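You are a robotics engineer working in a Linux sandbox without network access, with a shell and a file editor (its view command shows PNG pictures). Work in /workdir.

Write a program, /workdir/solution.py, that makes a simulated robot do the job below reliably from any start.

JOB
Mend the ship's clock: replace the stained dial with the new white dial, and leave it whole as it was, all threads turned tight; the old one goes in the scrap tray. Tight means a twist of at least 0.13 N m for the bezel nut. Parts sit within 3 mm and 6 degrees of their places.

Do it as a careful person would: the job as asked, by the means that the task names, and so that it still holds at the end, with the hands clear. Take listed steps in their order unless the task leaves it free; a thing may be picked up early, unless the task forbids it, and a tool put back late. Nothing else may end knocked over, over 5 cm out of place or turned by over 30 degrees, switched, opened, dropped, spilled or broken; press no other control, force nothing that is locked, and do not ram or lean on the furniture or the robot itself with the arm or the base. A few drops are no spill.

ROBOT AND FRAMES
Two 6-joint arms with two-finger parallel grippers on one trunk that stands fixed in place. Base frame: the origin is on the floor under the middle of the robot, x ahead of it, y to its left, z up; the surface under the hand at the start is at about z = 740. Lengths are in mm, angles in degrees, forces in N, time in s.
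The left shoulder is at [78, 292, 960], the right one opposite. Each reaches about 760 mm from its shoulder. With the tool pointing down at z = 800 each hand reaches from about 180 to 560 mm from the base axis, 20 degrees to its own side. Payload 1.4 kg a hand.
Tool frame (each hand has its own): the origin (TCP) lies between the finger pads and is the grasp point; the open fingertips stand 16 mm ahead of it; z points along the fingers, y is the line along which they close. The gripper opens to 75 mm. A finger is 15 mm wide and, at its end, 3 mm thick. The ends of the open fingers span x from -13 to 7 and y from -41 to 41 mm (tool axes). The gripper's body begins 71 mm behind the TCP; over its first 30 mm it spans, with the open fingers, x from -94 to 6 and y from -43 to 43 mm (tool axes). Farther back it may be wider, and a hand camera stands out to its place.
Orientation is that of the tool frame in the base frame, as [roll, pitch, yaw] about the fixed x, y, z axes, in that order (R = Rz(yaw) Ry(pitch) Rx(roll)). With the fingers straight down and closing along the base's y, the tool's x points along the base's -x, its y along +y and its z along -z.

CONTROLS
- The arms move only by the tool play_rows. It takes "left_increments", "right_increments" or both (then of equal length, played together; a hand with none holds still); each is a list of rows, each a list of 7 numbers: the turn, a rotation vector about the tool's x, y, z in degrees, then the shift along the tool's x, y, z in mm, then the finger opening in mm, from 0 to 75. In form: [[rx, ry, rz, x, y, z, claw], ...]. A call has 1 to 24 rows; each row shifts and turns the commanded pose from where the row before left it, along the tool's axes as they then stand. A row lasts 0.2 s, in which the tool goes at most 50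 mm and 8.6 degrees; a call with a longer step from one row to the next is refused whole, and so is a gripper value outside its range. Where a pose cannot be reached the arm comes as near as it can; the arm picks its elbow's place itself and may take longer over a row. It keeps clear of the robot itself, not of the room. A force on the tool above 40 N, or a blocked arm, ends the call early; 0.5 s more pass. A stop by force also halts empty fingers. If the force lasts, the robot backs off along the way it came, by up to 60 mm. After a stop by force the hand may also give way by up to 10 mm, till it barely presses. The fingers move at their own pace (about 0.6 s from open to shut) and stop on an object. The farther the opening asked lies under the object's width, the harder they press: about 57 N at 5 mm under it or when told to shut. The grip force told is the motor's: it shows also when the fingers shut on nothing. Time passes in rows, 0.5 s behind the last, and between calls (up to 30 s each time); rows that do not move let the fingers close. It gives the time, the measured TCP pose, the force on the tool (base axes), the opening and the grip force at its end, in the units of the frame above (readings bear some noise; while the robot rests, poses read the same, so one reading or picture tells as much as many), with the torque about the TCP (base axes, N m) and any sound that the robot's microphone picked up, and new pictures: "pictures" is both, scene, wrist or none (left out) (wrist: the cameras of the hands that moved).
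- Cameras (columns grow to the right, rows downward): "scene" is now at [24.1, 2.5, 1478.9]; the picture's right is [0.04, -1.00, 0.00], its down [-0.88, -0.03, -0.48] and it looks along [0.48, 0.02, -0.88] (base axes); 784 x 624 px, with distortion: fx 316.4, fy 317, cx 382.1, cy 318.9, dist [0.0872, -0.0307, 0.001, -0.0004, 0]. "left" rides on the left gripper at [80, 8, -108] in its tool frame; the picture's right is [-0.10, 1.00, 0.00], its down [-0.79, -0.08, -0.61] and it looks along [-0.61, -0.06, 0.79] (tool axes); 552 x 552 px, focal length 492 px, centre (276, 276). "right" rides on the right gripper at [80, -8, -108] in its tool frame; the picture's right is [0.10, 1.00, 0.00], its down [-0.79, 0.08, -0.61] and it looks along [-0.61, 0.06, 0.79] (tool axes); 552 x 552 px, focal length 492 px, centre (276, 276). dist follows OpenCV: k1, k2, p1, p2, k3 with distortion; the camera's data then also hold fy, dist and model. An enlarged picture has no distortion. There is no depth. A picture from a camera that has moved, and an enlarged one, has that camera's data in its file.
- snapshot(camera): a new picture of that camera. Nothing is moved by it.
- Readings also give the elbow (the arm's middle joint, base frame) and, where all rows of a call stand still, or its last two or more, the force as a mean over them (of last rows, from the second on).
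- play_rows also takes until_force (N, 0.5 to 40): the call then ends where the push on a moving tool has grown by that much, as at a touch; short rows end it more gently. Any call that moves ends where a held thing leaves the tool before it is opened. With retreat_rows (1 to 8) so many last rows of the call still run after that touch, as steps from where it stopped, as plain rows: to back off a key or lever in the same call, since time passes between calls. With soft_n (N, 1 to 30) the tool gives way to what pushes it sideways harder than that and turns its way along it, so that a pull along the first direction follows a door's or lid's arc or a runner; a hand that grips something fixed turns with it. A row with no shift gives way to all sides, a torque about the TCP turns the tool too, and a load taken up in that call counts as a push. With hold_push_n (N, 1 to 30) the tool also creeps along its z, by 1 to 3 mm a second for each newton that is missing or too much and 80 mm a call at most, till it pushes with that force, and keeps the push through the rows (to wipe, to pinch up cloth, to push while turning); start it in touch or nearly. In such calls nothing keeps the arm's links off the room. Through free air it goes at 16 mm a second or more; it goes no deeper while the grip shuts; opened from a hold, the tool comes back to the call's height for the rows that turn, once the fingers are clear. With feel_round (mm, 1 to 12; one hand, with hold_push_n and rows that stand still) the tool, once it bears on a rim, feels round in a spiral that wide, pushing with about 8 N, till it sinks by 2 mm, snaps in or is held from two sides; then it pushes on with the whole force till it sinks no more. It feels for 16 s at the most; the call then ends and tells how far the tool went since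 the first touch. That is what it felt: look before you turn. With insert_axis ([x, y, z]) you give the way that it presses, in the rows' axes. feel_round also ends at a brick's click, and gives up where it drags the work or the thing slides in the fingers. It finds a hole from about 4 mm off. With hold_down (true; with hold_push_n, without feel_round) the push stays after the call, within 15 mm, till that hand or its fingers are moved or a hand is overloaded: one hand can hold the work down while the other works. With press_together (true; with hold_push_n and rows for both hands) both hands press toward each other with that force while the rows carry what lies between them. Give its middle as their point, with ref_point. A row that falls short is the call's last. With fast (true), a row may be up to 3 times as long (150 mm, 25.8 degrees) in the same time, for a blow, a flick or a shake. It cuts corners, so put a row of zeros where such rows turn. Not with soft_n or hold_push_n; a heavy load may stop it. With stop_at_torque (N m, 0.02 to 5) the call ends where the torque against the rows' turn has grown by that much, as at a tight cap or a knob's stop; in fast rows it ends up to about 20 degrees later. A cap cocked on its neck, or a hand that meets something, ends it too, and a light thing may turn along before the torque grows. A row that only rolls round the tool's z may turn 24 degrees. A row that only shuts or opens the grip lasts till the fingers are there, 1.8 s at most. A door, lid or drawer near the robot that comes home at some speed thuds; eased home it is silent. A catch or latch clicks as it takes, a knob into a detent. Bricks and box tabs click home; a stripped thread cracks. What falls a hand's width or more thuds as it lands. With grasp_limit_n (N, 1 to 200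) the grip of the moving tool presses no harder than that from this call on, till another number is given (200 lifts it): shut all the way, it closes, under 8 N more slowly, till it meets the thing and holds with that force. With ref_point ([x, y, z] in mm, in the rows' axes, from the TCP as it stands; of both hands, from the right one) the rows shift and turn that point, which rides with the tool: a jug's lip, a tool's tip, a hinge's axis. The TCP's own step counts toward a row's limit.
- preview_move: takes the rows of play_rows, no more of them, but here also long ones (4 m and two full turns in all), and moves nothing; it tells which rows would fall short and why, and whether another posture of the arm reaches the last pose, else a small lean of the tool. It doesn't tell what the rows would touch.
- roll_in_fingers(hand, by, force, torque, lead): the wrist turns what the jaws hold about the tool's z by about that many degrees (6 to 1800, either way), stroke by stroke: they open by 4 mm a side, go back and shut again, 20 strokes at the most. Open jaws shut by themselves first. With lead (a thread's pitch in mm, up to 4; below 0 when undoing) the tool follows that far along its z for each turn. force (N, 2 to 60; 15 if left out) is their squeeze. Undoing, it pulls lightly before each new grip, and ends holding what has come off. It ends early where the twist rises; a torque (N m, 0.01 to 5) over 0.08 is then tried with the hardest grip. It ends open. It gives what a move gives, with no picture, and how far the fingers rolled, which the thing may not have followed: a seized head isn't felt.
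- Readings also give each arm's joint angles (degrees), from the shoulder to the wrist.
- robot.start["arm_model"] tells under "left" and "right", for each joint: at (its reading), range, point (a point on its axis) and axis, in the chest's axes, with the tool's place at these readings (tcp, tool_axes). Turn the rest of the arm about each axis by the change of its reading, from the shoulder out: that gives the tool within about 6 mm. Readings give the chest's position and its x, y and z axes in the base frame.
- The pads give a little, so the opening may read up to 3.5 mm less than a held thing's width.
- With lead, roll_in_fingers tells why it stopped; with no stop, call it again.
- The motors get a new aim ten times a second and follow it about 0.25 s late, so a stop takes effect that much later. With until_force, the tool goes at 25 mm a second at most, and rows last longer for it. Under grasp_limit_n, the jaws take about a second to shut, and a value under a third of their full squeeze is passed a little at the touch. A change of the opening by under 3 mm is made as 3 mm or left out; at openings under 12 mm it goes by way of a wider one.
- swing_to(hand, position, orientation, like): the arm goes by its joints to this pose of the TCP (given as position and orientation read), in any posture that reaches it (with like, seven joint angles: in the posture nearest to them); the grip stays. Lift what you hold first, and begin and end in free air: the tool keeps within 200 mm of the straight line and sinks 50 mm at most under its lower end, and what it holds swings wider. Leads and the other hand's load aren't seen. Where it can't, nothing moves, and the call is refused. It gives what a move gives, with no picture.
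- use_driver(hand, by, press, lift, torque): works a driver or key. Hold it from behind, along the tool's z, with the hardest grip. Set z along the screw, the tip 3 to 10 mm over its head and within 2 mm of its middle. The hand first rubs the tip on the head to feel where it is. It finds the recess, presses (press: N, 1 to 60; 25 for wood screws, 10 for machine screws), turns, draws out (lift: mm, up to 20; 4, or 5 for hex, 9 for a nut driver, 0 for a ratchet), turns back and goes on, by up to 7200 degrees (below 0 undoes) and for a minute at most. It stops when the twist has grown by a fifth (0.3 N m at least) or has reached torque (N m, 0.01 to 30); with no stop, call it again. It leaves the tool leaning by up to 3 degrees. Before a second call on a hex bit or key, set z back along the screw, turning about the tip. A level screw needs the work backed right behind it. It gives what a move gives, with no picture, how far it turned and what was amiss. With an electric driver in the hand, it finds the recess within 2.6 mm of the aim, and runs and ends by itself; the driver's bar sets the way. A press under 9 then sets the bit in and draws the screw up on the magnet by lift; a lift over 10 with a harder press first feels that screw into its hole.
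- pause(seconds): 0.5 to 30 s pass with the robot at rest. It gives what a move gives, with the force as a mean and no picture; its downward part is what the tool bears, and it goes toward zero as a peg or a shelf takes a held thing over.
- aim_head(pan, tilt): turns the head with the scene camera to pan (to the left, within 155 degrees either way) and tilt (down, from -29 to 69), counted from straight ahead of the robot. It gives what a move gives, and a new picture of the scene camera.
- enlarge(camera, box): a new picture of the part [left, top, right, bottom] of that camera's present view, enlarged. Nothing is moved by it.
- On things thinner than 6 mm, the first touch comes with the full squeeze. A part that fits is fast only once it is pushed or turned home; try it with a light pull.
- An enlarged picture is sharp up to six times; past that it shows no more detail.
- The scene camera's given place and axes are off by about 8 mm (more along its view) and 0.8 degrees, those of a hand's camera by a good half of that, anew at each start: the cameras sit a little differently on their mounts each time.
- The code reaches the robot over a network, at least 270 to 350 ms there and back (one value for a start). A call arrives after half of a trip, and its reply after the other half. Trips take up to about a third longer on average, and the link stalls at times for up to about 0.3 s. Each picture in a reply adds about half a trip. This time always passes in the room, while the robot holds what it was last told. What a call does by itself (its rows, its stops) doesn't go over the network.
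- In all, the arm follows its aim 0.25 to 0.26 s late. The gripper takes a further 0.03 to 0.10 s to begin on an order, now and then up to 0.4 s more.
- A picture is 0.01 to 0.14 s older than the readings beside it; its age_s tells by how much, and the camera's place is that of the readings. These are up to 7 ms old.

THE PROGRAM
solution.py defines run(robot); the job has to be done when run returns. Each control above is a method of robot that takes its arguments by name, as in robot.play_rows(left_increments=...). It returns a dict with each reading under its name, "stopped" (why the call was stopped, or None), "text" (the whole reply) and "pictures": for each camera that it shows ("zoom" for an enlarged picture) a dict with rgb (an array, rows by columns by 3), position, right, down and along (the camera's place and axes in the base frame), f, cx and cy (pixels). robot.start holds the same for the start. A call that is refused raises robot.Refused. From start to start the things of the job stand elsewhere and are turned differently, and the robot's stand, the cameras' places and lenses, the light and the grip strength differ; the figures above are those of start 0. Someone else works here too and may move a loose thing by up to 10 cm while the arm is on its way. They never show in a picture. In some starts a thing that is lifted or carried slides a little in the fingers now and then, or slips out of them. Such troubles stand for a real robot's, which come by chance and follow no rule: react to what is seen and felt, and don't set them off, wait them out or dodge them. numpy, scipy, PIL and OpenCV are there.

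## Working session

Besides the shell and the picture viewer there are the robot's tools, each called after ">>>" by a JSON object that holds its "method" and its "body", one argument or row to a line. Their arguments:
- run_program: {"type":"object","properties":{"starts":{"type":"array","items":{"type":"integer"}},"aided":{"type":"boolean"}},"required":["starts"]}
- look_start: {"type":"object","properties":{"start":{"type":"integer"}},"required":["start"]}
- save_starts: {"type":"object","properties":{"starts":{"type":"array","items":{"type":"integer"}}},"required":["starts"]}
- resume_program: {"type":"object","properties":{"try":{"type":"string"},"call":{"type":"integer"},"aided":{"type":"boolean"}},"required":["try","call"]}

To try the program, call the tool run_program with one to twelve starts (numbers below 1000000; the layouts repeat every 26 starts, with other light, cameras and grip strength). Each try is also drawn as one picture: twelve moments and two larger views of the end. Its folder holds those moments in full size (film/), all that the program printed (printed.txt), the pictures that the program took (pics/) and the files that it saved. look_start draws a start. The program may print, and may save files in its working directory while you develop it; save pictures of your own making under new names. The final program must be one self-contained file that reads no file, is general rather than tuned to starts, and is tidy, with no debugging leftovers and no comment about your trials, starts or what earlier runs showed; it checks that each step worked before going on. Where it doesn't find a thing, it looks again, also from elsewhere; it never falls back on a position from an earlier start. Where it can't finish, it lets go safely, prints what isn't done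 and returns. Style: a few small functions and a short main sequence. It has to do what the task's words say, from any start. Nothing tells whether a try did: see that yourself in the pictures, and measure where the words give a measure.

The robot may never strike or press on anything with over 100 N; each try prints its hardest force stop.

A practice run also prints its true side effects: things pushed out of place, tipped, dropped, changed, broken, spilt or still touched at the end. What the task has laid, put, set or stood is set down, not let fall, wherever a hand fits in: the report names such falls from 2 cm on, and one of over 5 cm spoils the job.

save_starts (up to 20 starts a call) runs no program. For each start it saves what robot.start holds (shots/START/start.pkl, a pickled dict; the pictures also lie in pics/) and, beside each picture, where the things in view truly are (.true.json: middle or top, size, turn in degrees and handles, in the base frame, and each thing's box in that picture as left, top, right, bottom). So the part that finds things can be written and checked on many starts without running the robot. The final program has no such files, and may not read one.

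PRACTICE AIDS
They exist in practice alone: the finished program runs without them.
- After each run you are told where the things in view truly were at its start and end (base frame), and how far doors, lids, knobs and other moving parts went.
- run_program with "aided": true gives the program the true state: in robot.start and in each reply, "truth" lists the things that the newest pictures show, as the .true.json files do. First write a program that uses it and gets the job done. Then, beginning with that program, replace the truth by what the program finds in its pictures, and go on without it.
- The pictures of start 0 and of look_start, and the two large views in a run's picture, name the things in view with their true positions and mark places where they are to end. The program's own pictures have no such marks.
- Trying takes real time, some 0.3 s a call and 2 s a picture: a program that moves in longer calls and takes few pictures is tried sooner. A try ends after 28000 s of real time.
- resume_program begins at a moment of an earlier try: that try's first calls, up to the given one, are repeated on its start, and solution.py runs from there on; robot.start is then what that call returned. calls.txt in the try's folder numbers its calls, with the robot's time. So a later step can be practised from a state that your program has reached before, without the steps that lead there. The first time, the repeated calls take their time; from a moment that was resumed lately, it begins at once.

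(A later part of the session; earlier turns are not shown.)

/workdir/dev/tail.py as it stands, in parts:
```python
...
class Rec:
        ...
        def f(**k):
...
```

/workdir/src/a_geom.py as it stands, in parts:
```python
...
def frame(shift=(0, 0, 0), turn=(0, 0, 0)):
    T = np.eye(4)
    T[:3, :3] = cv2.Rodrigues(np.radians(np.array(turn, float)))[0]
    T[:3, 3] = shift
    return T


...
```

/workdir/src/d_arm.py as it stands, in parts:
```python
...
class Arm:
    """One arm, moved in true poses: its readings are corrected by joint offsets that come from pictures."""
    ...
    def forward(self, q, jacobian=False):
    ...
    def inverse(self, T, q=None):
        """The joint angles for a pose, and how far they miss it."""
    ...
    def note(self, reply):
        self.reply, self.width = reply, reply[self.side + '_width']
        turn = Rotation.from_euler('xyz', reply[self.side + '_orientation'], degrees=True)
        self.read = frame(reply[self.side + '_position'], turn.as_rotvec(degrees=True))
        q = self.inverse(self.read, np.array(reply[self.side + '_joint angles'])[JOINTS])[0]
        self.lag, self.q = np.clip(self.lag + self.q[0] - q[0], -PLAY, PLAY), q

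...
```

View /workdir/start0/pics/000_scene.png

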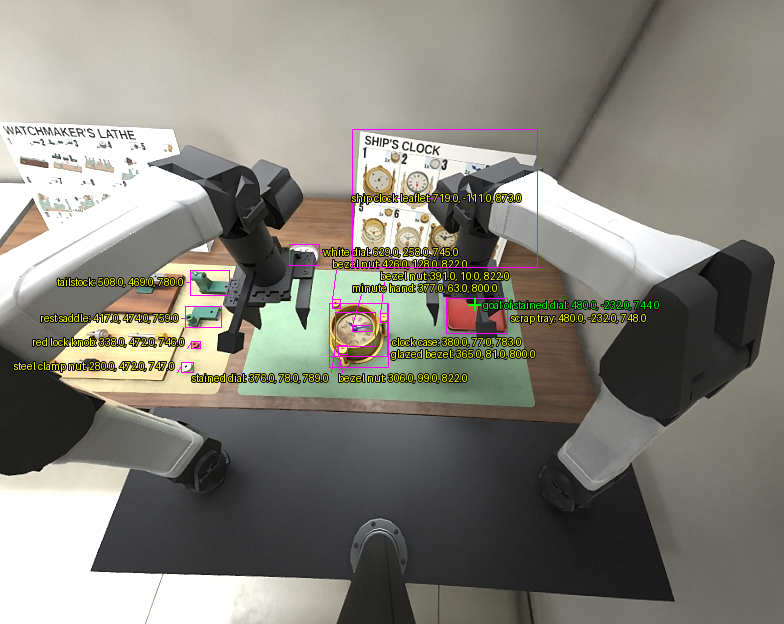

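```bash
cd /workdir; cat dev/x1.py; cat ov.py mt.py lay.py; ls runs/012_start23 runs/012_start23/* | head -60; ls shots/0 shots/0/*; cat shots/0/pics/000_scene.true.json | head -c 3000
```

```text
def arc(arm, p, h0, h1, dz, step):
    n = int(abs(h1-h0)/step+.999)
    return arm.rows(*[arm.angles_for(tips_at(p+(0,0,dz*k/n), h0+(h1-h0)*k/n)) for k in range(1, n+1)], turn=28.2)
VAR = {23: ('orbit', 1.5, 8), 22: ('orbit', 3, 8), 2: ('orbit', 1.5, 12), 8: ('orbit', 3, 12), 10: ('hula', 1.5, 1), 11: ('hula', 3, 1), 0: ('hula', 1.5, 2), 15: ('hula', 3, 2), 4: ('hula', 5, 2), 24: ('orbit', 5, 12), 14: ('drag', 0, 0), 6: ('stiff', 0, 0)}
def main(robot):
    arm, right, clock, whole, a = begin(robot)
    kind, dig, n = VAR[layout(robot)]; say(kind, dig, n)
    k = int(np.argmin([abs(norm(apply(clock, (*P, 0))[:2]-arm.base)-330) for P in POSTS]))
    p = apply(clock, (*POSTS[k], 80))
    def tr():
        t = robot.true('nut'); say(robot.true('case'), min(t, key=lambda x: norm(np.array(x[1])-p)))
    a = bearing(p[:2]-arm.base)
    arm.claw = 30
    arm.move(tips_at(p+(0,0,25), a), tips_at(p+(0,0,14), a))
    clock = arm.sight(arm.look(), whole, clock); tr()
    if kind == 'stiff':
        q = apply(clock, (*(POSTS[k]*1.6), 0)); arm.claw = 0
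        arm.move(tips_at(q+(0,0,100), a), tips_at(q+(0,0,8), a)); st(arm)
        for z in (4, 2, 0, -2, -4, -6, -8, -10, -12):
            arm.move(tips_at(q+(0,0,z), a)); st(arm, z)
        arm.move(tips_at(q+(0,0,12), a)); st(arm)
        arm.play(arm.still(5), hold_push_n=3); st(arm, 'push3')
        arm.play(arm.still(5), hold_push_n=3); st(arm, 'push3')
        arm.play(arm.still(1)); st(arm, 'still')
        arm.aim = arm.read
        arm.move(tips_at(q+(0,0,12), a)); st(arm)
        arm.move(tips_at(q+(0,0,-8), a), speed=3, until_force=4); st(arm, 'until')
        arm.move(tips_at(q+(0,0,12), a)); st(arm)
        return
    if kind == 'drag':
        arm.move(tips_at(p, a)); arm.grip(0); st(arm)
        for d in (2, 4, 8, 16, 30):
            arm.move(tips_at(p+(*polar(-d, a), 0), a), speed=4); st(arm, d); tr()
        for z in (2, 5, 10):
            arm.move(tips_at(p+(*polar(-d, a), z), a), speed=4); st(arm, z); tr()
        return
    arm.move(tips_at(p, a-45)); arm.grip(0)
    arm.play(arc(arm, p, a-45, a+45, 0, 15), fast=True); arm.claw = 30
    arm.play(arm.still(1)+arc(arm, p, a+45, a, 0, 22), fast=True); st(arm, 'loosened'); tr()
    F = flat(*p, a)
    if kind == 'orbit':
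        def at(t, dig):
            c, s = polar(1, t); box = np.array([(-6.5, 3), (-6.5, -3), (9, 2.5), (9, -2.5)])
            corner = box[np.argmin(box @ (c, s))]
            return tips_at(apply(F, (*(polar(10-dig, t)-corner), 1)), a)
        arm.move(up(18) @ tips_at(p, a)); arm.claw = 0
        arm.move(up(16) @ at(90, -4), at(90, -4)); st(arm)
        for i in range(3):
            arm.play(arm.rows(*[arm.angles_for(up(i*1.5) @ at(90+360*j/n, dig)) for j in range(1, 25)])); st(arm); tr()
    else:
        arm.claw = 26
        g = 3+dig
        loop = [(-9, -g), (5, -g), (5, g), (-9, g)]
        if n == 2: loop = [(-9, -g), (-2, -g), (5, -g), (5, 0), (5, g), (-2, g), (-9, g), (-9, 0)]
        loop = loop[::-1]
        loop = [(x, y) for x, y in loop[::-1]]
        for i in range(3):
            arm.play(arm.rows(*[arm.angles_for(tips_at(apply(F, (*loop[j % len(loop)], i*.7)), a)) for j in range(24)])); st(arm); tr()
    arm.look()
import sys,pickle,cv2,numpy as np
# ov.py run cols size n1 n2 ... : pictures of calls (with fit overlays); 'a-b' ranges; prefix r = raw
st,log,F=pickle.load(open(f'runs/{sys.argv[1]}/log.pkl','rb')); cols,sz=int(sys.argv[2]),int(sys.argv[3]); ims=[]
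for a in sys.argv[4:]:
    raw=a[0]=='r'; a=a.lstrip('r'); ns=range(int(a.split('-')[0]),int(a.split('-')[-1])+1)
    for n in ns:
        if n>len(log): continue
        for c,p in log[n-1][2]['pictures'].items():
            im=cv2.imdecode(p['rgb'],1)[...,::-1].copy(); k=sz/max(im.shape[:2]); im=cv2.resize(im,None,fx=k,fy=k,interpolation=cv2.INTER_AREA if k<1 else cv2.INTER_CUBIC); t=str(n)
            for j,f in enumerate([f for f in F if f['n']==n and not raw]):
                t+=' q%.2f'%f['q']
                for u,o in zip((f['uv']+.5)*k-.5,f['ok']):
                    if abs(u).max()<3000: cv2.circle(im,tuple(int(x*16) for x in u),14 if o else 8,[(255,0,255),(0,0,255),(255,255,0)][j%3] if o else (128,128,128),-1,cv2.LINE_AA,4)
            c=np.zeros((sz,sz,3),np.uint8); c[:im.shape[0],:im.shape[1]]=im; cv2.putText(c,t,(5,18),0,.55,(0,0,255),2); ims.append(c)
cols=min(cols,len(ims))
while len(ims)%cols: ims.append(ims[0]*0)
cv2.imwrite('tmp/a.png',np.vstack([np.hstack(ims[i:i+cols]) for i in range(0,len(ims),cols)]))
import sys,cv2,numpy as np
out,cols=sys.argv[1],int(sys.argv[2]); sz=int(sys.argv[3])
ims=[]
for f in sys.argv[4:]:
    im=cv2.imread(f); k=sz/max(im.shape[:2]); im=cv2.resize(im,None,fx=k,fy=k,interpolation=cv2.INTER_AREA if k<1 else cv2.INTER_CUBIC)
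    c=np.zeros((sz,sz,3),np.uint8); c[:im.shape[0],:im.shape[1]]=im
    cv2.putText(c,f.split('/')[-1][:-4],(5,18),0,0.55,(0,0,255),2); ims.append(c)
while len(ims)%cols: ims.append(ims[0]*0)
cv2.imwrite(out,np.vstack([np.hstack(ims[i:i+cols]) for i in range(0,len(ims),cols)]))
import json,pickle,sys
for i in range(26):
    try: t=json.load(open(f'shots/{i}/pics/000_scene.true.json'))['things']
    except: continue
    s=pickle.load(open(f'shots/{i}/start.pkl','rb'))
    o=f'{i:2d} '
    for n in ['clock case','stained dial','white dial','scrap tray','ship clock leaflet']:
        for x in t:
            if x['name']==n and 'centre' in x: o+=f"{n[:7]} {[int(v) for v in x['centre']]} {int(x['yaw'])} | "
    print(o, s['left_position'],s['right_position'],s['head pan, tilt'])
    print('     ',[(x['name'],[int(v) for v in x['centre'][:2]]) for x in t if 'centre' in x and x['name'] not in ['clock case','stained dial','white dial','scrap tray','ship clock leaflet','bezel nut','glazed bezel','hour hand','minute hand']])
runs/012_start23/calls.txt
runs/012_start23/film.png
runs/012_start23/log.pkl
runs/012_start23/printed.txt
runs/012_start23/solution.py

runs/012_start23:
calls.txt
film
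film.png
log.pkl
pics
printed.txt
solution.py

runs/012_start23/film:
00_0s.png
01_5s.png
02_5s.png
03_12s.png
04_18s.png
05_18s.png
06_26s.png
07_26s.png
08_32s.png
09_37s.png
10_37s.png
11_38s.png

runs/012_start23/pics:
000_left.json
000_left.png
000_right.json
000_right.png
000_scene.json
000_scene.png
003_left.json
003_left.png
004_left.json
004_left.png
007_left.json
007_left.png
009_left.json
009_left.png
024_left.json
024_left.png
shots/0/start.pkl

shots/0:
pics
start.pkl

shots/0/pics:
000_left.json
000_left.png
000_left.true.json
000_right.json
000_right.png
000_right.true.json
000_scene.json
000_scene.png
000_scene.true.json
{"time_s": 0.0, "things": [{"name": "clock case", "centre": [380.0, 77.0, 783.0], "size": [145.0, 174.0, 86.0], "yaw": -106.0, "tilt": 0, "foot_top_z": [740.0, 826.0], "box": [329, 303, 388, 367]}, {"name": "white dial", "centre": [629.0, 258.0, 745.0], "size": [97.0, 100.0, 11.0], "yaw": -102.0, "tilt": 0, "foot_top_z": [740.0, 751.0], "box": [289, 244, 319, 265]}, {"name": "glazed bezel", "centre": [365.0, 81.0, 800.0], "size": [141.0, 140.0, 32.0], "yaw": -106.0, "tilt": 0, "foot_top_z": [784.0, 816.0], "box": [329, 303, 387, 356]}, {"name": "hour hand", "centre": [382.0, 86.0, 792.0], "size": [30.0, 24.0, 9.0], "yaw": -106.0, "tilt": 0, "foot_top_z": [787.0, 796.0]}, {"name": "minute hand", "centre": [377.0, 63.0, 800.0], "size": [42.0, 28.0, 8.0], "yaw": -106.0, "tilt": 0, "foot_top_z": [796.0, 804.0], "box": [352, 325, 371, 331]}, {"name": "bezel nut", "centre": [391.0, 10.0, 822.0], "size": [20.0, 19.0, 13.0], "yaw": -106.0, "tilt": 0, "foot_top_z": [816.0, 829.0], "box": [380, 313, 388, 322]}, {"name": "bezel nut", "centre": [426.0, 128.0, 822.0], "size": [20.0, 19.0, 13.0], "yaw": -106.0, "tilt": 0, "foot_top_z": [816.0, 829.0],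 "box": [332, 299, 340, 308]}, {"name": "bezel nut", "centre": [306.0, 99.0, 822.0], "size": [20.0, 19.0, 13.0], "yaw": -106.0, "tilt": 0, "foot_top_z": [816.0, 829.0], "box": [338, 345, 347, 354]}, {"name": "stained dial", "centre": [376.0, 78.0, 789.0], "size": [97.0, 100.0, 11.0], "yaw": -106.0, "tilt": 0, "foot_top_z": [784.0, 795.0], "box": [335, 312, 375, 346]}, {"name": "scrap tray", "top": [480.0, -232.0, 744.0], "size": [138.0, 138.0], "yaw": -90.0}, {"name": "scrap tray", "centre": [480.0, -232.0, 748.0], "size": [150.0, 150.0, 16.0], "yaw": -90.0, "tilt": 0, "foot_top_z": [740.0, 756.0], "box": [446, 298, 507, 333]}, {"name": "steel clamp nut", "centre": [280.0, 472.0, 747.0], "size": [22.0, 21.0, 14.0], "yaw": -90.0, "tilt": 0, "foot_top_z": [740.0, 754.0], "box": [181, 362, 193, 372]}, {"name": "red lock knob", "centre": [338.0, 472.0, 746.0], "size": [16.0, 15.0, 13.0], "yaw": -90.0, "tilt": 0, "foot_top_z": [740.0, 753.0], "box": [191, 341, 200, 348]}, {"name": "rest saddle", "centre": [417.0, 474.0, 759.0], "size": [62.0, 57.0, 38.0], "yaw": -90.0, "tilt": 0, "foot_top_z": [740.0, 778.0], "box": [185, 306, 221, 327]}, {"name": "ship clock leaflet", "centre": [719.0, -111.0, 873.0], "size": [420.0, 193.0, 265.0], "yaw": -101.0, "tilt": 0, "foot_top_z": [740.0, 1005.0], "box": [352, 129, 537, 267]}, {"name": "tailstock", "centre": [508.0, 469.0, 780.0], "size": [80.0, 34.0, 81.0], "yaw": -90.0, "tilt": 0, "foot_top_z": [740.0, 821.0], "box": [190, 270, 229, 295]}]}
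```

```bash
cd /workdir; python lay.py | grep -v '^      ' | cut -c1-210; ls tmp; ls runs/002_start1/pics runs/004_start13/pics | grep png
```

```text
 0 clock c [380, 77, 783] -106 | stained [376, 78, 789] -106 | white d [629, 258, 745] -102 | scrap t [480, -232, 748] -90 | ship cl [719, -111, 873] -101 |  [276.5, 186.6, 1006.5] [311.3, -122.7, 971.1] [2.0, 
 1 clock c [487, 65, 783] -110 | stained [483, 66, 789] -110 | white d [491, 292, 745] -86 | scrap t [419, -141, 748] -83 |  [245.1, 478.3, 1018.1] [254.3, -98.8, 1026.1] [6.7, 58.2]
 2 clock c [390, 77, 783] -51 | stained [387, 74, 789] -51 | white d [293, 304, 745] 162 | scrap t [430, -182, 748] -90 | ship cl [663, 86, 873] -103 |  [303.8, 138.4, 992.5] [255.3, -94.7, 1001.2] [5.0, 60.6]
 3 clock c [390, 44, 783] -43 | stained [388, 41, 789] -43 | white d [395, 244, 745] 92 | scrap t [530, -182, 748] -90 |  [249.4, 109.6, 1020.1] [305.0, -134.7, 970.9] [-2.2, 61.4]
 4 clock c [324, -9, 783] -130 | stained [322, -7, 789] -130 | white d [431, 179, 745] -179 | scrap t [480, -232, 748] -90 |  [262.0, 73.0, 971.0] [291.5, -162.8, 1010.8] [-0.4, 64.6]
 5 clock c [368, -29, 783] -115 | stained [365, -27, 789] -115 | white d [368, 195, 745] 9 | scrap t [430, -232, 748] -90 | ship cl [663, 76, 873] -89 |  [315.9, 110.1, 970.5] [292.6, -161.4, 1019.2] [-8.8, 63.
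 6 clock c [273, 100, 783] -96 | stained [269, 101, 789] -96 | white d [399, -74, 745] 17 | scrap t [430, -232, 748] -90 |  [333.2, 262.3, 970.3] [264.6, -67.7, 970.7] [-19.0, 58.0]
 7 clock c [362, -40, 783] -114 | stained [358, -38, 789] -114 | white d [446, 158, 745] -66 | scrap t [430, -232, 748] -90 | ship cl [648, 69, 873] -87 |  [269.9, 46.9, 971.8] [327.3, -221.2, 1028.2] [-1.9, 60
 8 clock c [373, 98, 783] -56 | stained [370, 96, 789] -56 | white d [345, 285, 745] 19 | scrap t [430, -182, 748] -90 | ship cl [655, 151, 873] -78 |  [290.1, 163.2, 1010.7] [266.6, -56.8, 970.3] [5.1, 63.1]
 9 clock c [407, 48, 783] -48 | stained [404, 45, 789] -48 | white d [389, 374, 745] 149 | scrap t [430, -182, 748] -90 | ship cl [693, -6, 873] -97 |  [305.3, 134.3, 971.0] [300.8, -143.0, 970.3] [10.8, 61.1]
10 clock c [367, 73, 783] -91 | stained [363, 73, 789] -91 | white d [581, 212, 745] -98 | scrap t [480, -232, 748] -90 |  [335.6, 208.0, 970.8] [310.8, -120.8, 994.8] [0.4, 60.4]
11 clock c [319, 55, 783] -63 | stained [315, 54, 789] -63 | white d [438, 275, 745] -23 | scrap t [430, -182, 748] -90 | ship cl [703, 135, 873] -94 |  [302.8, 135.7, 971.2] [258.8, -83.4, 1002.6] [6.7, 61.0]
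12 clock c [440, 74, 783] -71 | stained [436, 73, 789] -71 | white d [562, 251, 745] -4 | scrap t [530, -182, 748] -90 |  [294.7, 158.7, 971.1] [320.5, -93.6, 970.7] [-2.3, 59.2]
13 clock c [452, 47, 783] -89 | stained [449, 47, 789] -89 | white d [395, 258, 745] 110 | scrap t [430, -182, 748] -90 | ship cl [671, 49, 873] -94 |  [294.8, 157.1, 1013.1] [315.0, -109.9, 970.5] [10.0, 60.0]
14 clock c [269, 45, 783] -61 | stained [266, 44, 789] -61 | white d [496, 0, 745] 11 | scrap t [430, -182, 748] -90 | ship cl [694, -25, 873] -91 |  [308.3, 130.3, 970.7] [314.1, -112.2, 970.8] [-7.9, 66.8]
15 clock c [321, 9, 783] -76 | stained [317, 8, 789] -76 | white d [488, 315, 745] -94 | scrap t [430, -232, 748] -90 | ship cl [643, -110, 873] -93 |  [301.1, 139.6, 1007.3] [313.1, -121.9, 971.0] [-2.7, 65.5]
16 clock c [494, 72, 783] -94 | stained [490, 72, 789] -94 | white d [504, 300, 745] -66 | scrap t [530, -182, 748] -90 |  [329.7, 216.8, 970.1] [266.3, -62.6, 1003.6] [7.8, 56.4]
17 clock c [489, 79, 783] -141 | stained [486, 82, 789] -141 | white d [480, 332, 745] -134 | scrap t [530, -182, 748] -90 | ship cl [747, 59, 873] -83 |  [346.0, 191.7, 970.8] [313.0, -112.3, 970.2] [7.3, 57.0
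18 clock c [434, 115, 783] -110 | stained [431, 117, 789] -110 | white d [387, 320, 745] 74 | scrap t [480, -182, 748] -90 |  [315.9, 236.0, 970.1] [269.1, -41.4, 971.1] [11.9, 59.2]
19 clock c [399, 22, 783] -122 | stained [396, 24, 789] -122 | white d [564, 230, 745] 65 | scrap t [530, -182, 748] -90 |  [297.7, 146.2, 971.6] [260.0, -85.9, 994.0] [4.7, 60.8]
20 clock c [435, 73, 783] -26 | stained [434, 70, 789] -26 | white d [402, 293, 745] -73 | scrap t [480, -232, 748] -90 |  [294.2, 157.7, 1017.1] [253.7, -98.4, 1013.5] [-1.0, 60.2]
21 clock c [452, 8, 783] -100 | stained [449, 9, 789] -100 | white d [241, 155, 745] -107 | scrap t [430, -232, 748] -90 | ship cl [704, 29, 873] -87 |  [310.5, 120.0, 971.9] [310.1, -123.3, 970.8] [-1.5, 64.3]
22 clock c [370, 48, 783] -74 | stained [366, 47, 789] -74 | white d [432, 277, 745] -8 | scrap t [430, -182, 748] -90 | ship cl [657, 7, 873] -92 |  [344.7, 192.8, 970.4] [313.8, -115.5, 970.5] [5.8, 59.8]
23 clock c [353, 31, 783] -122 | stained [350, 33, 789] -122 | white d [440, 262, 745] 176 | scrap t [480, -182, 748] -90 | ship cl [708, 44, 873] -87 |  [309.8, 124.4, 998.7] [305.8, -132.8, 970.8] [0.2, 64.0]
24 clock c [351, 113, 783] -103 | stained [347, 114, 789] -103 | white d [275, 308, 745] 41 | scrap t [574, 34, 748] -45 | ship cl [486, 424, 873] -34 |  [322.3, 287.8, 970.7] [270.9, -29.9, 970.7] [22.4, 62.8]
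25 clock c [381, -36, 783] -85 | stained [378, -37, 789] -85 | white d [423, 150, 745] 89 | scrap t [430, -282, 748] -90 | ship cl [630, 35, 873] -96 |  [265.4, 62.3, 971.9] [315.8, -234.3, 970.9] [-7.5, 62.6]
a.png
b.png
kin1.pkl
kin1.txt
m0.png
m1.png
m2.png
000_left.png
000_right.png
000_scene.png
000_left.png
000_right.png
000_scene.png
004_scene.png
```

```bash
cd /workdir; find runs -name '*.png' | grep -v film | grep -v '/000_' | awk -F/ '{print $2}' | sort | uniq -c; ls runs/005_start13/pics runs/006_start13/pics runs/007_start13/pics runs/008_start22/pics| grep png | tr '\n' ' '; ls pics
```

```text
      1 004_start13
      6 005_start13
      9 006_start13
     22 008_start22
     43 009_start15
     43 009_start23
     43 009_start4
      7 010_start23
      8 011_start23
      5 012_start0
      5 012_start10
      5 012_start11
      4 012_start14
      5 012_start15
      5 012_start2
      5 012_start22
      5 012_start23
      5 012_start24
      5 012_start4
      4 012_start6
      5 012_start8
000_left.png 000_right.png 000_scene.png 004_scene.png 005_zoom.png 006_zoom.png 007_zoom.png 008_zoom.png 009_zoom.png 000_left.png 000_right.png 000_scene.png 004_scene.png 005_left.png 006_left.png 008_zoom.png 009_left.png 010_zoom.png 011_left.png 013_left.png 014_zoom.png 000_left.png 000_right.png 000_scene.png 000_left.png 000_right.png 000_scene.png 002_left.png 003_left.png 005_left.png 006_left.png 009_left.png 010_zoom.png 012_left.png 014_left.png 015_left.png 016_left.png 018_left.png 019_left.png 020_left.png 022_left.png 023_left.png 025_zoom.png 026_left.png 027_zoom.png 030_right.png 030_scene.png 031_left.png 031_scene.png 
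```

```bash
cd /workdir; python mt.py tmp/a.png 3 620 runs/005_start13/pics/00[5-9]_zoom.png runs/006_start13/pics/008_zoom.png
```

```text
(no output)
```

View /workdir/tmp/a.png

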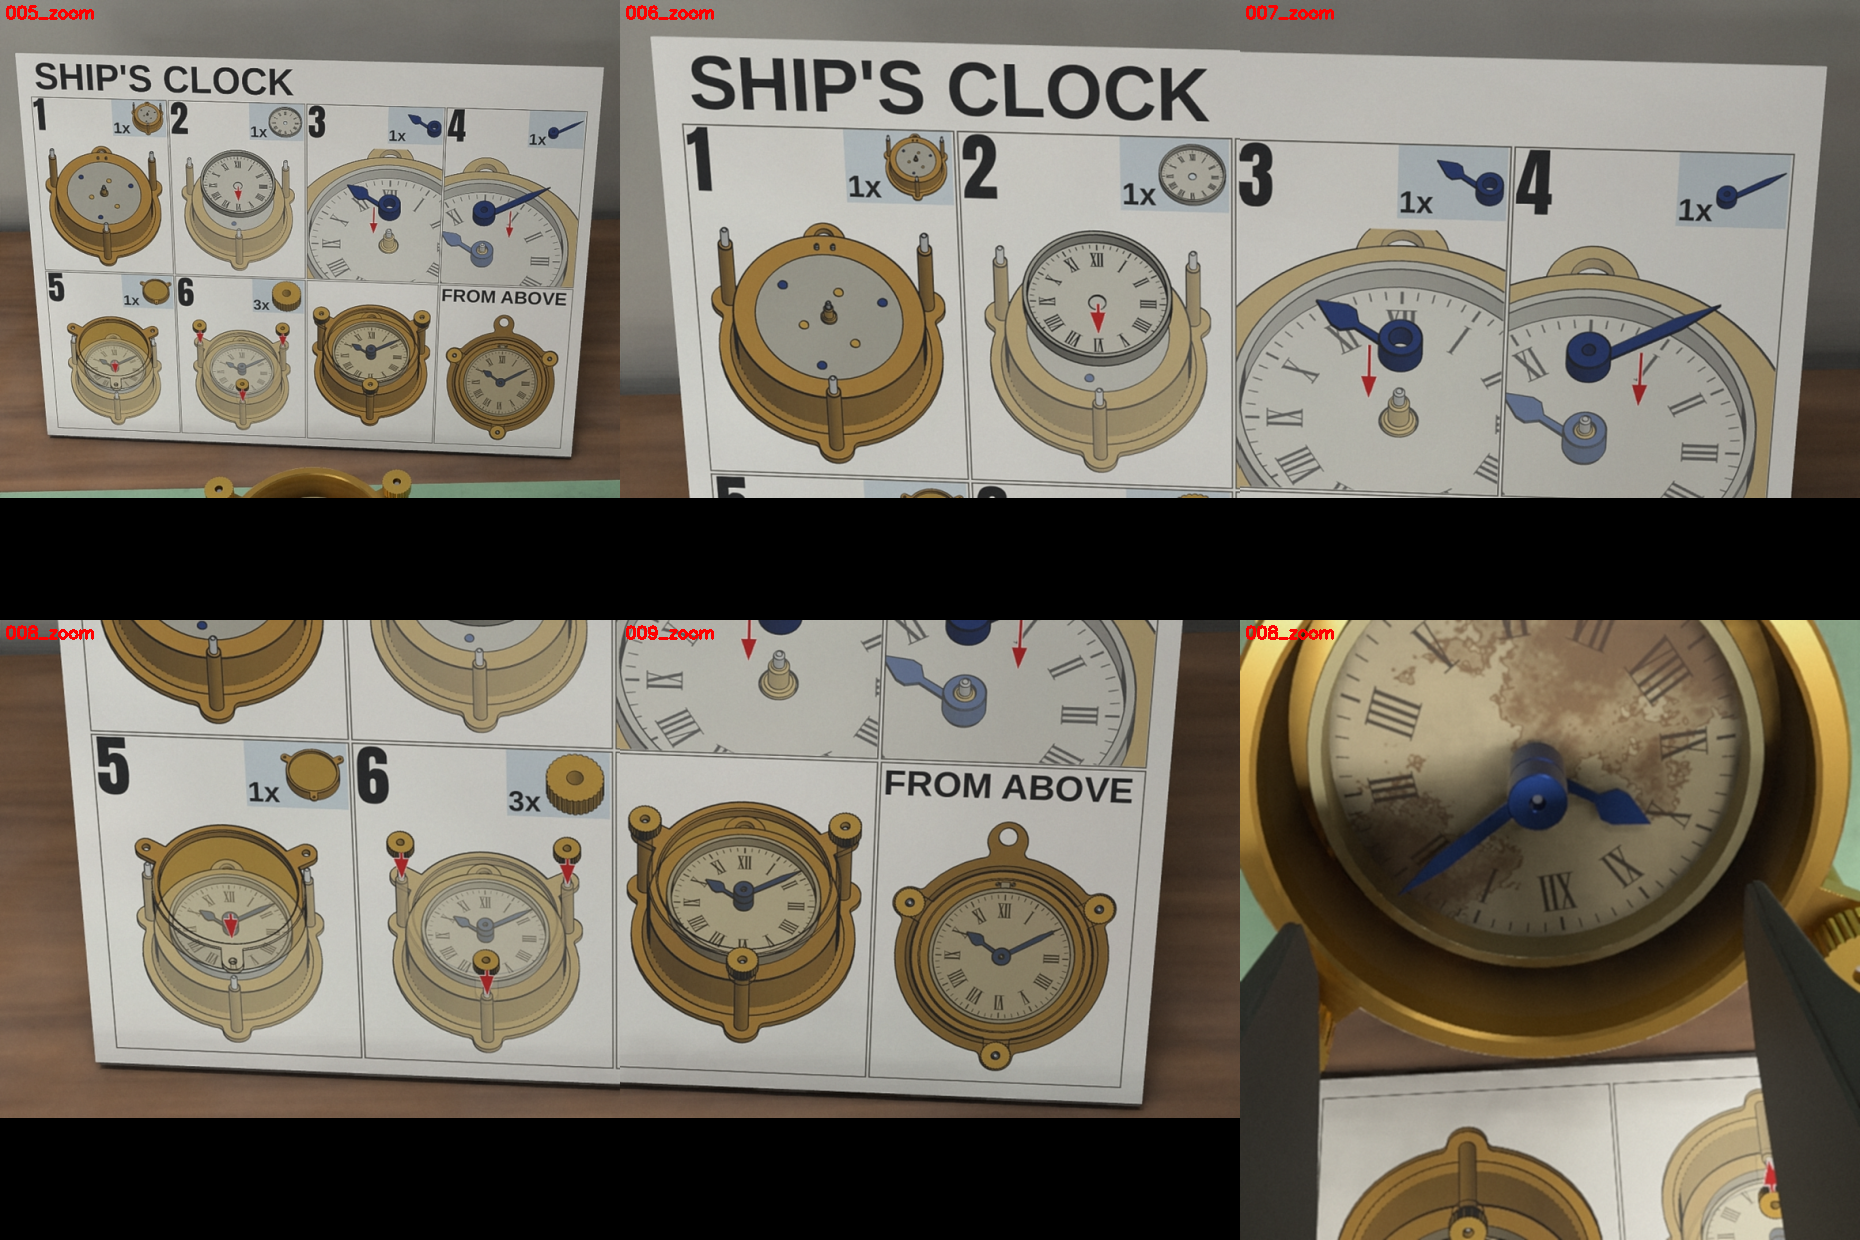

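```bash
cd /workdir; cat > dev/lib.py <<'E'
import glob,pickle,sys
exec(''.join(open(f).read() for f in sorted(glob.glob('/workdir/src/[a-y]_*.py'))))
np.set_printoptions(precision=2, suppress=True, linewidth=190)
def load(run):
    L=pickle.load(open(f'/workdir/runs/{run}/log.pkl','rb')); return L
def pic(p): return dict(p,rgb=cv2.imdecode(p['rgb'],1))
class R0:
    def __init__(s,st): s.start=st
E
cat > tmp/fr.py <<'E'
exec(open('dev/lib.py').read())
for run in ['009_start15','009_start4','012_start6']:
    st,log=load(run)[:2]; a=Arm(R0(st),'left'); qc0=a.q.copy(); last=np.zeros(6); print(run)
    for n,(name,k,r) in enumerate(log,1):
        if 'left_increments' not in k: continue
        for row in k['left_increments']:
            a.aim=a.aim@frame(row[3:6],row[:3]); qc=a.inverse(a.aim,qc0)[0]; d=qc-qc0; last=np.where(abs(d)>.02,np.sign(d),last); qc0=qc
        q0=a.q; a.note(r)
        if n<40: print(n,'cmd-read',qc-a.q,'dir',last.astype(int),'moved',a.q-q0, a.aim[:3,3]-a.read[:3,3])
E
python tmp/fr.py | cut -c1-170 | head -60
```

```text
009_start15
2 cmd-read [-0.    0.06  0.26 -0.12  0.1  -0.4 ] dir [ 1  1  1 -1  1 -1] moved [ 19.57   6.36  13.63 -20.58   0.23 -28.53] [-0.13  1.09 -1.3 ]
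3 cmd-read [-0.08  0.15 -0.28  0.03  0.1  -0.38] dir [ 1  1 -1 -1  1 -1] moved [ 0.08 12.17 -6.79 -5.08 -0.   -0.02] [ 1.61 -0.17  0.1 ]
4 cmd-read [-0.33 -0.44  0.49 -0.04  0.   -0.32] dir [-1 -1  1  1  1 -1] moved [ -4.07  -8.69   2.45   6.13   0.1  -54.37] [0.1  2.86 0.6 ]
5 cmd-read [ 0.15  0.41 -0.13 -0.5   0.06  0.16] dir [ 1  1 -1 -1  1  1] moved [ 4.84  7.77 -1.56 -5.99 -0.06  4.84] [ 0.72 -2.21 -2.2 ]
6 cmd-read [-0.1  -0.34  0.21 -0.09  0.04 -0.09] dir [-1 -1 -1  1  1 -1] moved [ -5.88  -1.27  -7.78   9.06   0.01 -55.88] [0.29 0.85 1.4 ]
7 cmd-read [0.35 0.52 0.01 0.15 0.21 0.35] dir [ 1  1  1 -1  1  1] moved [  6.01  -0.36  10.02 -10.55  -0.16   6.01] [-2.3   0.03 -3.3 ]
8 cmd-read [-0.24 -0.23 -0.09  0.42  0.    0.16] dir [-1 -1  1  1  1  1] moved [-0.74 -9.33  4.02  5.88  0.21 98.86] [0.17 1.59 1.8 ]
9 cmd-read [-0.15  0.2  -0.33  0.03  0.1  -0.15] dir [-1  1 -1 -1  1  1] moved [-0.09 11.83 -7.08 -4.55 -0.1   0.31] [ 1.91 -0.17  0.  ]
10 cmd-read [ 0.36 -0.   -0.44  0.68  0.18  0.47] dir [ 1 -1  1  1  1  1] moved [ 3.81 -9.1   3.35  5.41 -0.08 53.71] [-1.82 -0.68  1.9 ]
11 cmd-read [ 0.14  0.21 -0.31  0.17  0.07  0.15] dir [-1  1 -1 -1  1 -1] moved [-5.1   8.41 -2.31 -5.93  0.11 -5.  ] [-0.13 -1.04 -0.1 ]
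12 cmd-read [ 0.28 -0.12 -0.84  0.76  0.05  0.38] dir [ 1 -1 -1  1  1  1] moved [ 6.01 -1.7  -6.91  8.87  0.01 55.91] [-0.76 -1.95  4.4 ]
13 cmd-read [-0.07  0.17  0.27 -0.24 -0.03 -0.26] dir [-1  1  1 -1  1 -1] moved [-6.1   0.21  8.71 -9.31  0.08 -5.8 ] [-0.36  0.92 -2.2 ]
14 cmd-read [ 0.22 -0.44  0.06  0.38  0.1  -0.08] dir [ 1 -1  1  1  1 -1] moved [  1.02  -9.44   4.09   5.55  -0.13 -98.88] [-1.63  0.59  2.3 ]
15 cmd-read [-0.06  0.82 -1.14  0.22  0.1  -0.36] dir [ 1  1 -1 -1  1 -1] moved [ 0.28 11.   -6.12 -4.77 -0.    0.28] [ 3.41 -2.47 -0.7 ]
16 cmd-read [-0.26  0.74 -1.08  0.53  0.1  -0.35] dir [-1  1 -1  1  1 -1] moved [-1.08  1.78 -2.77  0.69 -0.   -1.28] [ 3.31 -0.37 -0.3 ]
17 cmd-read [ 0.26 -0.17 -0.43  0.1   0.1   0.17] dir [ 1 -1  1 -1  1  1] moved [ 0.76 -0.79  2.06 -0.57  0.    0.76] [ 0.41 -2.67  2.5 ]
18 cmd-read [ 0.14 -0.35 -0.07  0.02  0.11  0.25] dir [ 1 -1  1 -1  1  1] moved [ 1.45 -1.46  2.2  -0.84 -0.01  1.25] [ 0.01 -1.17  2.2 ]
19 cmd-read [-0.05  0.79 -0.88  0.39  0.1  -0.05] dir [-1  1 -1  1  1 -1] moved [-1.13  0.5  -1.75  0.55  0.01 -1.03] [ 1.81 -1.07 -1.3 ]
20 cmd-read [-0.06 -0.31 -0.27  0.07  0.09 -0.16] dir [-1 -1  1 -1  1 -1] moved [-1.16 -0.77  2.31 -0.74  0.01 -1.06] [ 1.71 -0.77  2.7 ]
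21 cmd-read [ 0.24  0.58 -0.65  0.47  0.1   0.14] dir [ 1  1 -1  1  1  1] moved [ 0.87  0.98 -2.55  0.66 -0.01  0.87] [-0.49 -1.37 -0.8 ]
22 cmd-read [ 0.15  0.44 -0.64  0.41  0.1   0.16] dir [ 1  1 -1  1  1  1] moved [ 1.2   2.08 -3.1   1.21  0.    1.1 ] [ 0.11 -1.37 -0.1 ]
23 cmd-read [-0.11 -0.62  0.24 -0.12  0.1  -0.1 ] dir [-1 -1  1 -1  1 -1] moved [-0.86 -0.88  2.21 -0.62 -0.   -0.86] [0.91 0.53 2.7 ]
24 cmd-read [-0.01 -0.6  -0.34  0.34  0.1  -0.  ] dir [-1 -1 -1  1  1 -1] moved [-0.1  -0.81 -1.04  1.95  0.   -0.1 ] [ 1.11 -0.77  4.9 ]
25 cmd-read [-0.    0.18 -0.09  0.1   0.1  -0.1 ] dir [-1  1  1 -1  1 -1] moved [-0.01  0.01  1.36 -2.17  0.    0.09] [ 0.11  0.43 -0.7 ]
26 cmd-read [-0.02  0.19 -0.08  0.19  0.1  -0.11] dir [-1  1  1 -1  1 -1] moved [ 0.02  0.89  1.47 -2.46  0.    0.02] [-0.09  0.83 -0.7 ]
27 cmd-read [ 0.06 -0.6  -0.42  0.41  0.1  -0.03] dir [-1 -1 -1  1  1 -1] moved [-0.08 -0.1  -1.14  2.14 -0.   -0.08] [ 1.01 -1.27  5.2 ]
28 cmd-read [ 0.23 -0.11 -0.26  0.47  0.18  0.22] dir [-1 -1  1 -1  1 -1] moved [ -0.17 -33.5   46.23 -33.43  -0.08  -0.25] [-0.58 -0.42  1.3 ]
29 cmd-read [ 0.13  0.51 -0.99  0.26  0.08  0.13] dir [-1  1 -1  1  1 -1] moved [-55.19  -0.48 -30.43  51.22   0.1   -6.41] [3.3 0.  2. ]
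009_start4
2 cmd-read [ 0.27  0.08  0.31 -0.09  0.1   0.06] dir [ 1  1  1 -1  1 -1] moved [  6.76   8.04   2.82 -11.45   0.17 -42.44] [-1.81  0.13 -1.6 ]
3 cmd-read [ 0.02  0.83 -1.26  0.33  0.1  -0.19] dir [ 1  1 -1 -1  1 -1] moved [ 0.26 11.53 -6.42 -4.71  0.    0.26] [ 2.95 -2.94 -0.4 ]
4 cmd-read [-0.1  -0.53  0.4   0.27  0.02 -0.31] dir [-1 -1  1  1  1 -1] moved [ -4.05  -7.91   2.04   5.63   0.08 -54.05] [-1.21  2.38  1.7 ]
5 cmd-read [ 0.25  0.67 -1.27  0.32 -0.02  0.24] dir [ 1  1 -1 -1  1  1] moved [ 4.78  7.39 -0.92 -6.05  0.04  4.58] [ 1.48 -4.69  0.7 ]
6 cmd-read [-0.04 -0.06 -0.78  0.64 -0.05 -0.25] dir [-1 -1 -1  1  1 -1] moved [ -5.65  -1.08  -8.11   9.1    0.03 -55.45] [ 0.94 -0.83  3.8 ]
7 cmd-read [-0.1   0.1   0.28  0.13 -0.02 -0.01] dir [ 1  1  1 -1  1  1] moved [ 6.3   0.08  9.08 -9.85 -0.03  6.  ] [-0.98  2.21 -1.9 ]
8 cmd-read [-0.29 -0.5   0.25  0.05 -0.1  -0.1 ] dir [-1 -1  1  1  1  1] moved [-1.08 -9.41  4.39  5.73  0.08 98.82] [0.39 1.73 1.8 ]
9 cmd-read [-0.55 -0.17 -0.06 -0.17 -0.1  -0.36] dir [-1  1 -1 -1  1  1] moved [ 0.26 11.95 -7.68 -4.07 -0.    0.26] [3.55 1.26 1.1 ]
10 cmd-read [ 0.38 -0.76  0.34  0.64  0.04  0.37] dir [ 1 -1  1  1  1  1] moved [ 3.23 -8.68  3.3   4.76 -0.13 53.43] [-4.16  1.56  3.4 ]
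11 cmd-read [-0.26  0.27 -0.69  0.28  0.01 -0.37] dir [-1  1 -1 -1  1 -1] moved [-4.5   7.55 -1.56 -5.63  0.03 -4.4 ] [ 2.83 -0.34  1.  ]
12 cmd-read [ 0.05 -0.12 -0.72  0.71 -0.07 -0.06] dir [ 1 -1 -1  1  1  1] moved [ 5.63 -1.42 -7.59  8.99  0.08 55.63] [-0.17 -0.73  4.  ]
13 cmd-read [-0.41 -0.07 -0.5   0.44 -0.18 -0.62] dir [-1  1  1 -1  1 -1] moved [ -5.78   0.19   9.91 -10.09   0.11  -5.68] [2.32 0.84 2.7 ]
14 cmd-read [ 0.   -0.16 -0.14  0.71 -0.1  -0.31] dir [ 1 -1  1  1  1 -1] moved [  0.87  -9.93   4.02   5.38  -0.08 -99.04] [-1.41  1.53  1.9 ]
15 cmd-read [ 0.06  0.83 -1.03  0.3  -0.1  -0.15] dir [ 1  1 -1 -1  1 -1] moved [-0.05 11.29 -7.1  -3.88 -0.   -0.15] [ 1.55 -2.64 -1.2 ]
16 cmd-read [ 0.04  0.83 -1.31  0.99 -0.09 -0.17] dir [-1  1 -1  1  1 -1] moved [-1.23  1.74 -2.55  0.41 -0.01 -1.23] [ 0.75 -1.44  0.2 ]
17 cmd-read [ 0.34  0.13 -1.02  0.49 -0.1   0.23] dir [ 1 -1  1 -1  1  1] moved [ 0.95 -1.04  2.54 -0.6   0.01  0.85] [ 0.15 -4.24  3.1 ]
18 cmd-read [ 0.26  0.1  -0.65  0.25 -0.1   0.35] dir [ 1 -1  1 -1  1  1] moved [ 1.38 -1.63  2.29 -0.76 -0.01  1.18] [-0.15 -3.24  1.8 ]
19 cmd-read [-0.07  0.54 -0.72  0.48 -0.1  -0.08] dir [-1  1 -1  1  1 -1] moved [-0.97  1.22 -2.59  0.77  0.01 -0.87] [ 0.85 -0.64 -0.4 ]
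20 cmd-read [-0.01 -0.36 -0.02 -0.22 -0.11 -0.12] dir [-1 -1  1 -1  1 -1] moved [-1.17 -1.06  2.43 -0.48  0.01 -1.07] [ 0.95 -1.34  2.  ]
21 cmd-read [ 0.35  0.87 -0.56  0.19 -0.1   0.34] dir [ 1  1 -1  1  1  1] moved [ 0.75  0.72 -2.59  0.77 -0.01  0.65] [-1.55 -2.44 -3.2 ]
22 cmd-read [ 0.28  0.84 -1.01  0.37 -0.1   0.37] dir [ 1  1 -1  1  1  1] moved [ 1.13  2.07 -2.87  1.1   0.01  1.03] [-0.25 -3.44 -1.4 ]
23 cmd-read [-0.07 -0.34 -0.19 -0.16 -0.1  -0.08] dir [-1 -1  1 -1  1 -1] moved [-0.72 -0.85  2.5  -0.75 -0.   -0.62] [ 1.65 -1.64  2.6 ]
24 cmd-read [-0.06 -0.06 -0.97  0.52 -0.1  -0.07] dir [-1 -1 -1  1  1 -1] moved [-0.01 -1.02 -0.87  1.7   0.   -0.01] [ 2.05 -2.24  4.1 ]
25 cmd-read [-0.11  0.65 -0.67  0.12 -0.1  -0.02] dir [-1  1  1 -1  1 -1] moved [ 0.05  0.03  1.35 -1.98  0.   -0.05] [ 1.65 -1.34 -1.5 ]
26 cmd-read [-0.05  0.64 -0.37 -0.08 -0.1  -0.06] dir [-1  1  1 -1  1 -1] moved [-0.05  0.84  1.19 -2.14  0.    0.05] [ 0.85 -0.84 -2.7 ]
27 cmd-read [-0.01 -0.14 -0.68  0.32 -0.1  -0.02] dir [-1 -1 -1  1  1 -1] moved [-0.04 -0.06 -1.19  1.94 -0.   -0.04] [ 1.55 -2.14  3.4 ]
28 cmd-read [ 0.17  0.34  0.56 -0.89  0.19 -0.04] dir [-1 -1  1 -1  1 -1] moved [ -0.18 -33.44  46.85 -33.91  -0.29   0.01] [-0.52  0.2  -3.4 ]
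29 cmd-read [ 0.14  0.42 -0.85  0.7   0.33  0.14] dir [-1  1 -1  1  1 -1] moved [-56.06  -2.92 -26.75  49.41  -0.14  -6.66] [0.8 0.4 2.2]
012_start6
2 cmd-read [ 0.04 -0.05  0.75 -0.51 -0.1  -0.12] dir [ 1  1  1 -1 -1 -1] moved [ 36.98 -10.3   25.48 -15.72  -0.26  -6.92] [-1.67  1.15 -2.8 ]
```

```bash
cd /workdir; cat > tmp/fr.py <<'E'
exec(open('dev/lib.py').read())
for run in ['009_start15','009_start4','012_start6','012_start24','011_start23']:
    st,log=load(run)[:2]; a=Arm(R0(st),'left'); qc0=a.q.copy(); X=[];Y=[]
    for n,(name,k,r) in enumerate(log,1):
        if 'left_increments' not in k: continue
        if r['stopped'] or 'hold_push_n' in k or 'reach' in r['text']: break
        for row in k['left_increments']:
            a.aim=a.aim@frame(row[3:6],row[:3]); qc=a.inverse(a.aim,qc0)[0]; qc0=qc
        a.note(r); J=a.forward(a.q,True)[1]
        tau=np.degrees(J[:3].T@np.array(r['left_force']))/1000+J[3:].T/4@np.array(r['left_wrist_torque'])
        X.append(np.radians(qc-a.q)); Y.append(tau)
    X=np.array(X);Y=np.array(Y)
    print(run,len(X),[ '%.1f(%.2f)'%(np.polyfit(X[:,j],Y[:,j],1)[0],np.corrcoef(X[:,j],Y[:,j])[0,1]) for j in range(6)], 'tau sd',Y.std(0))
print(r['text']); print(a.limits, a.pivots, a.axes, a.tool, a.zero)
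st,log=load('012_start14')[:2]
for n,(name,k,r) in enumerate(log,1):
    if 'reach' in r['text']: print(n,r['text'][:900]); break
E
python tmp/fr.py
```

```text
009_start15 28 ['-23.8(-0.39)', '10.4(0.30)', '-44.7(-0.57)', '2.3(0.03)', '40.0(0.35)', '-2.4(-0.25)'] tau sd [0.19 0.26 0.58 0.41 0.1  0.04]
009_start4 28 ['-6.3(-0.13)', '12.2(0.36)', '-34.4(-0.64)', '7.3(0.13)', '3.7(0.08)', '-1.2(-0.11)'] tau sd [0.18 0.27 0.51 0.36 0.09 0.05]
012_start6 14 ['-4.9(-0.05)', '-40.8(-0.75)', '-16.8(-0.29)', '-20.6(-0.43)', '-38.4(-0.40)', '-2.2(-0.15)'] tau sd [0.25 0.65 0.52 0.5  0.11 0.04]
012_start24 12 ['-16.4(-0.27)', '11.5(0.30)', '-30.2(-0.33)', '10.8(0.36)', '-0.5(-0.12)', '-6.4(-0.63)'] tau sd [0.17 0.27 0.64 0.45 0.07 0.05]
011_start23 41 ['11.0(0.19)', '1.5(0.02)', '25.6(0.13)', '-14.9(-0.17)', '-1.1(-0.05)', '8.8(0.43)'] tau sd [0.18 0.32 0.83 0.52 0.09 0.09]
taken
[[-148.  173.]
 [ -88.  118.]
 [   2.  175.]
 [ -88.   88.]
 [   2.  178.]
 [-118.  118.]] [[  60.16  300.29  918.8 ]
 [  77.36  289.98  959.7 ]
 [ 138.25  253.77 1214.  ]
 [ 353.93  125.23 1238.8 ]
 [ 387.92  105.02 1164.8 ]
 [ 353.92  125.13 1129.5 ]] [[ 0.    0.   -1.  ]
 [ 0.51  0.86  0.  ]
 [ 0.51  0.86  0.  ]
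 [ 0.51  0.86  0.  ]
 [ 0.86 -0.51  0.  ]
 [ 0.    0.    1.  ]] [[ -1.     0.    -0.   309.72]
 [  0.     1.    -0.   124.64]
 [  0.    -0.    -1.   998.5 ]
 [  0.     0.     0.     1.  ]] [30.77 15.58 82.54 81.82 89.76 30.66]
7 time_s: 10.2
left_position: [205.5, 19.9, 858.7]
left_orientation: [-177.3, -3.5, 117.3]
left_force: [2.8, -4.3, -0.4]
left_wrist_torque: [0.03, 0.08, 0.06]
left_width: 30.1
left_grip_force: 0.1
left_joint angles: [61.4, 27.5, 0.0, 99.2, 56.8, 87.3, -1.4]
left_elbow: [128.0, 174.8, 1194.1]
left hand out of reach, approached as far as the arm can: row 3 (row 3: the arm would meet the robot's body; short by 9.0 mm and 0.0 degrees)
right_position: [279.3, -331.2, 974.5]
right_orientation: [-179.7, -0.3, -179.9]
right_force: [1.1, -1.1, 0.2]
right_wrist_torque: [-0.06, -0.01, 0.06]
right_width: 75.0
right_grip_force: 0.0
right_joint angles: [-6.5, -1.3, 0.0, 107.2, 74.3, 90.3, -6.6]
right_elbow: [74.0, -302.0, 1224.1]
left joints allow a turn about the tool's z of: [120.0, -120.0]
chest position: [-0.0, 0.1, 960.0]
chest axes: [[1.0, 0.0, 0.0], [0.0, 1.0, 0.0], [0.0, 0.0, 1.0]]
head pan, til
```

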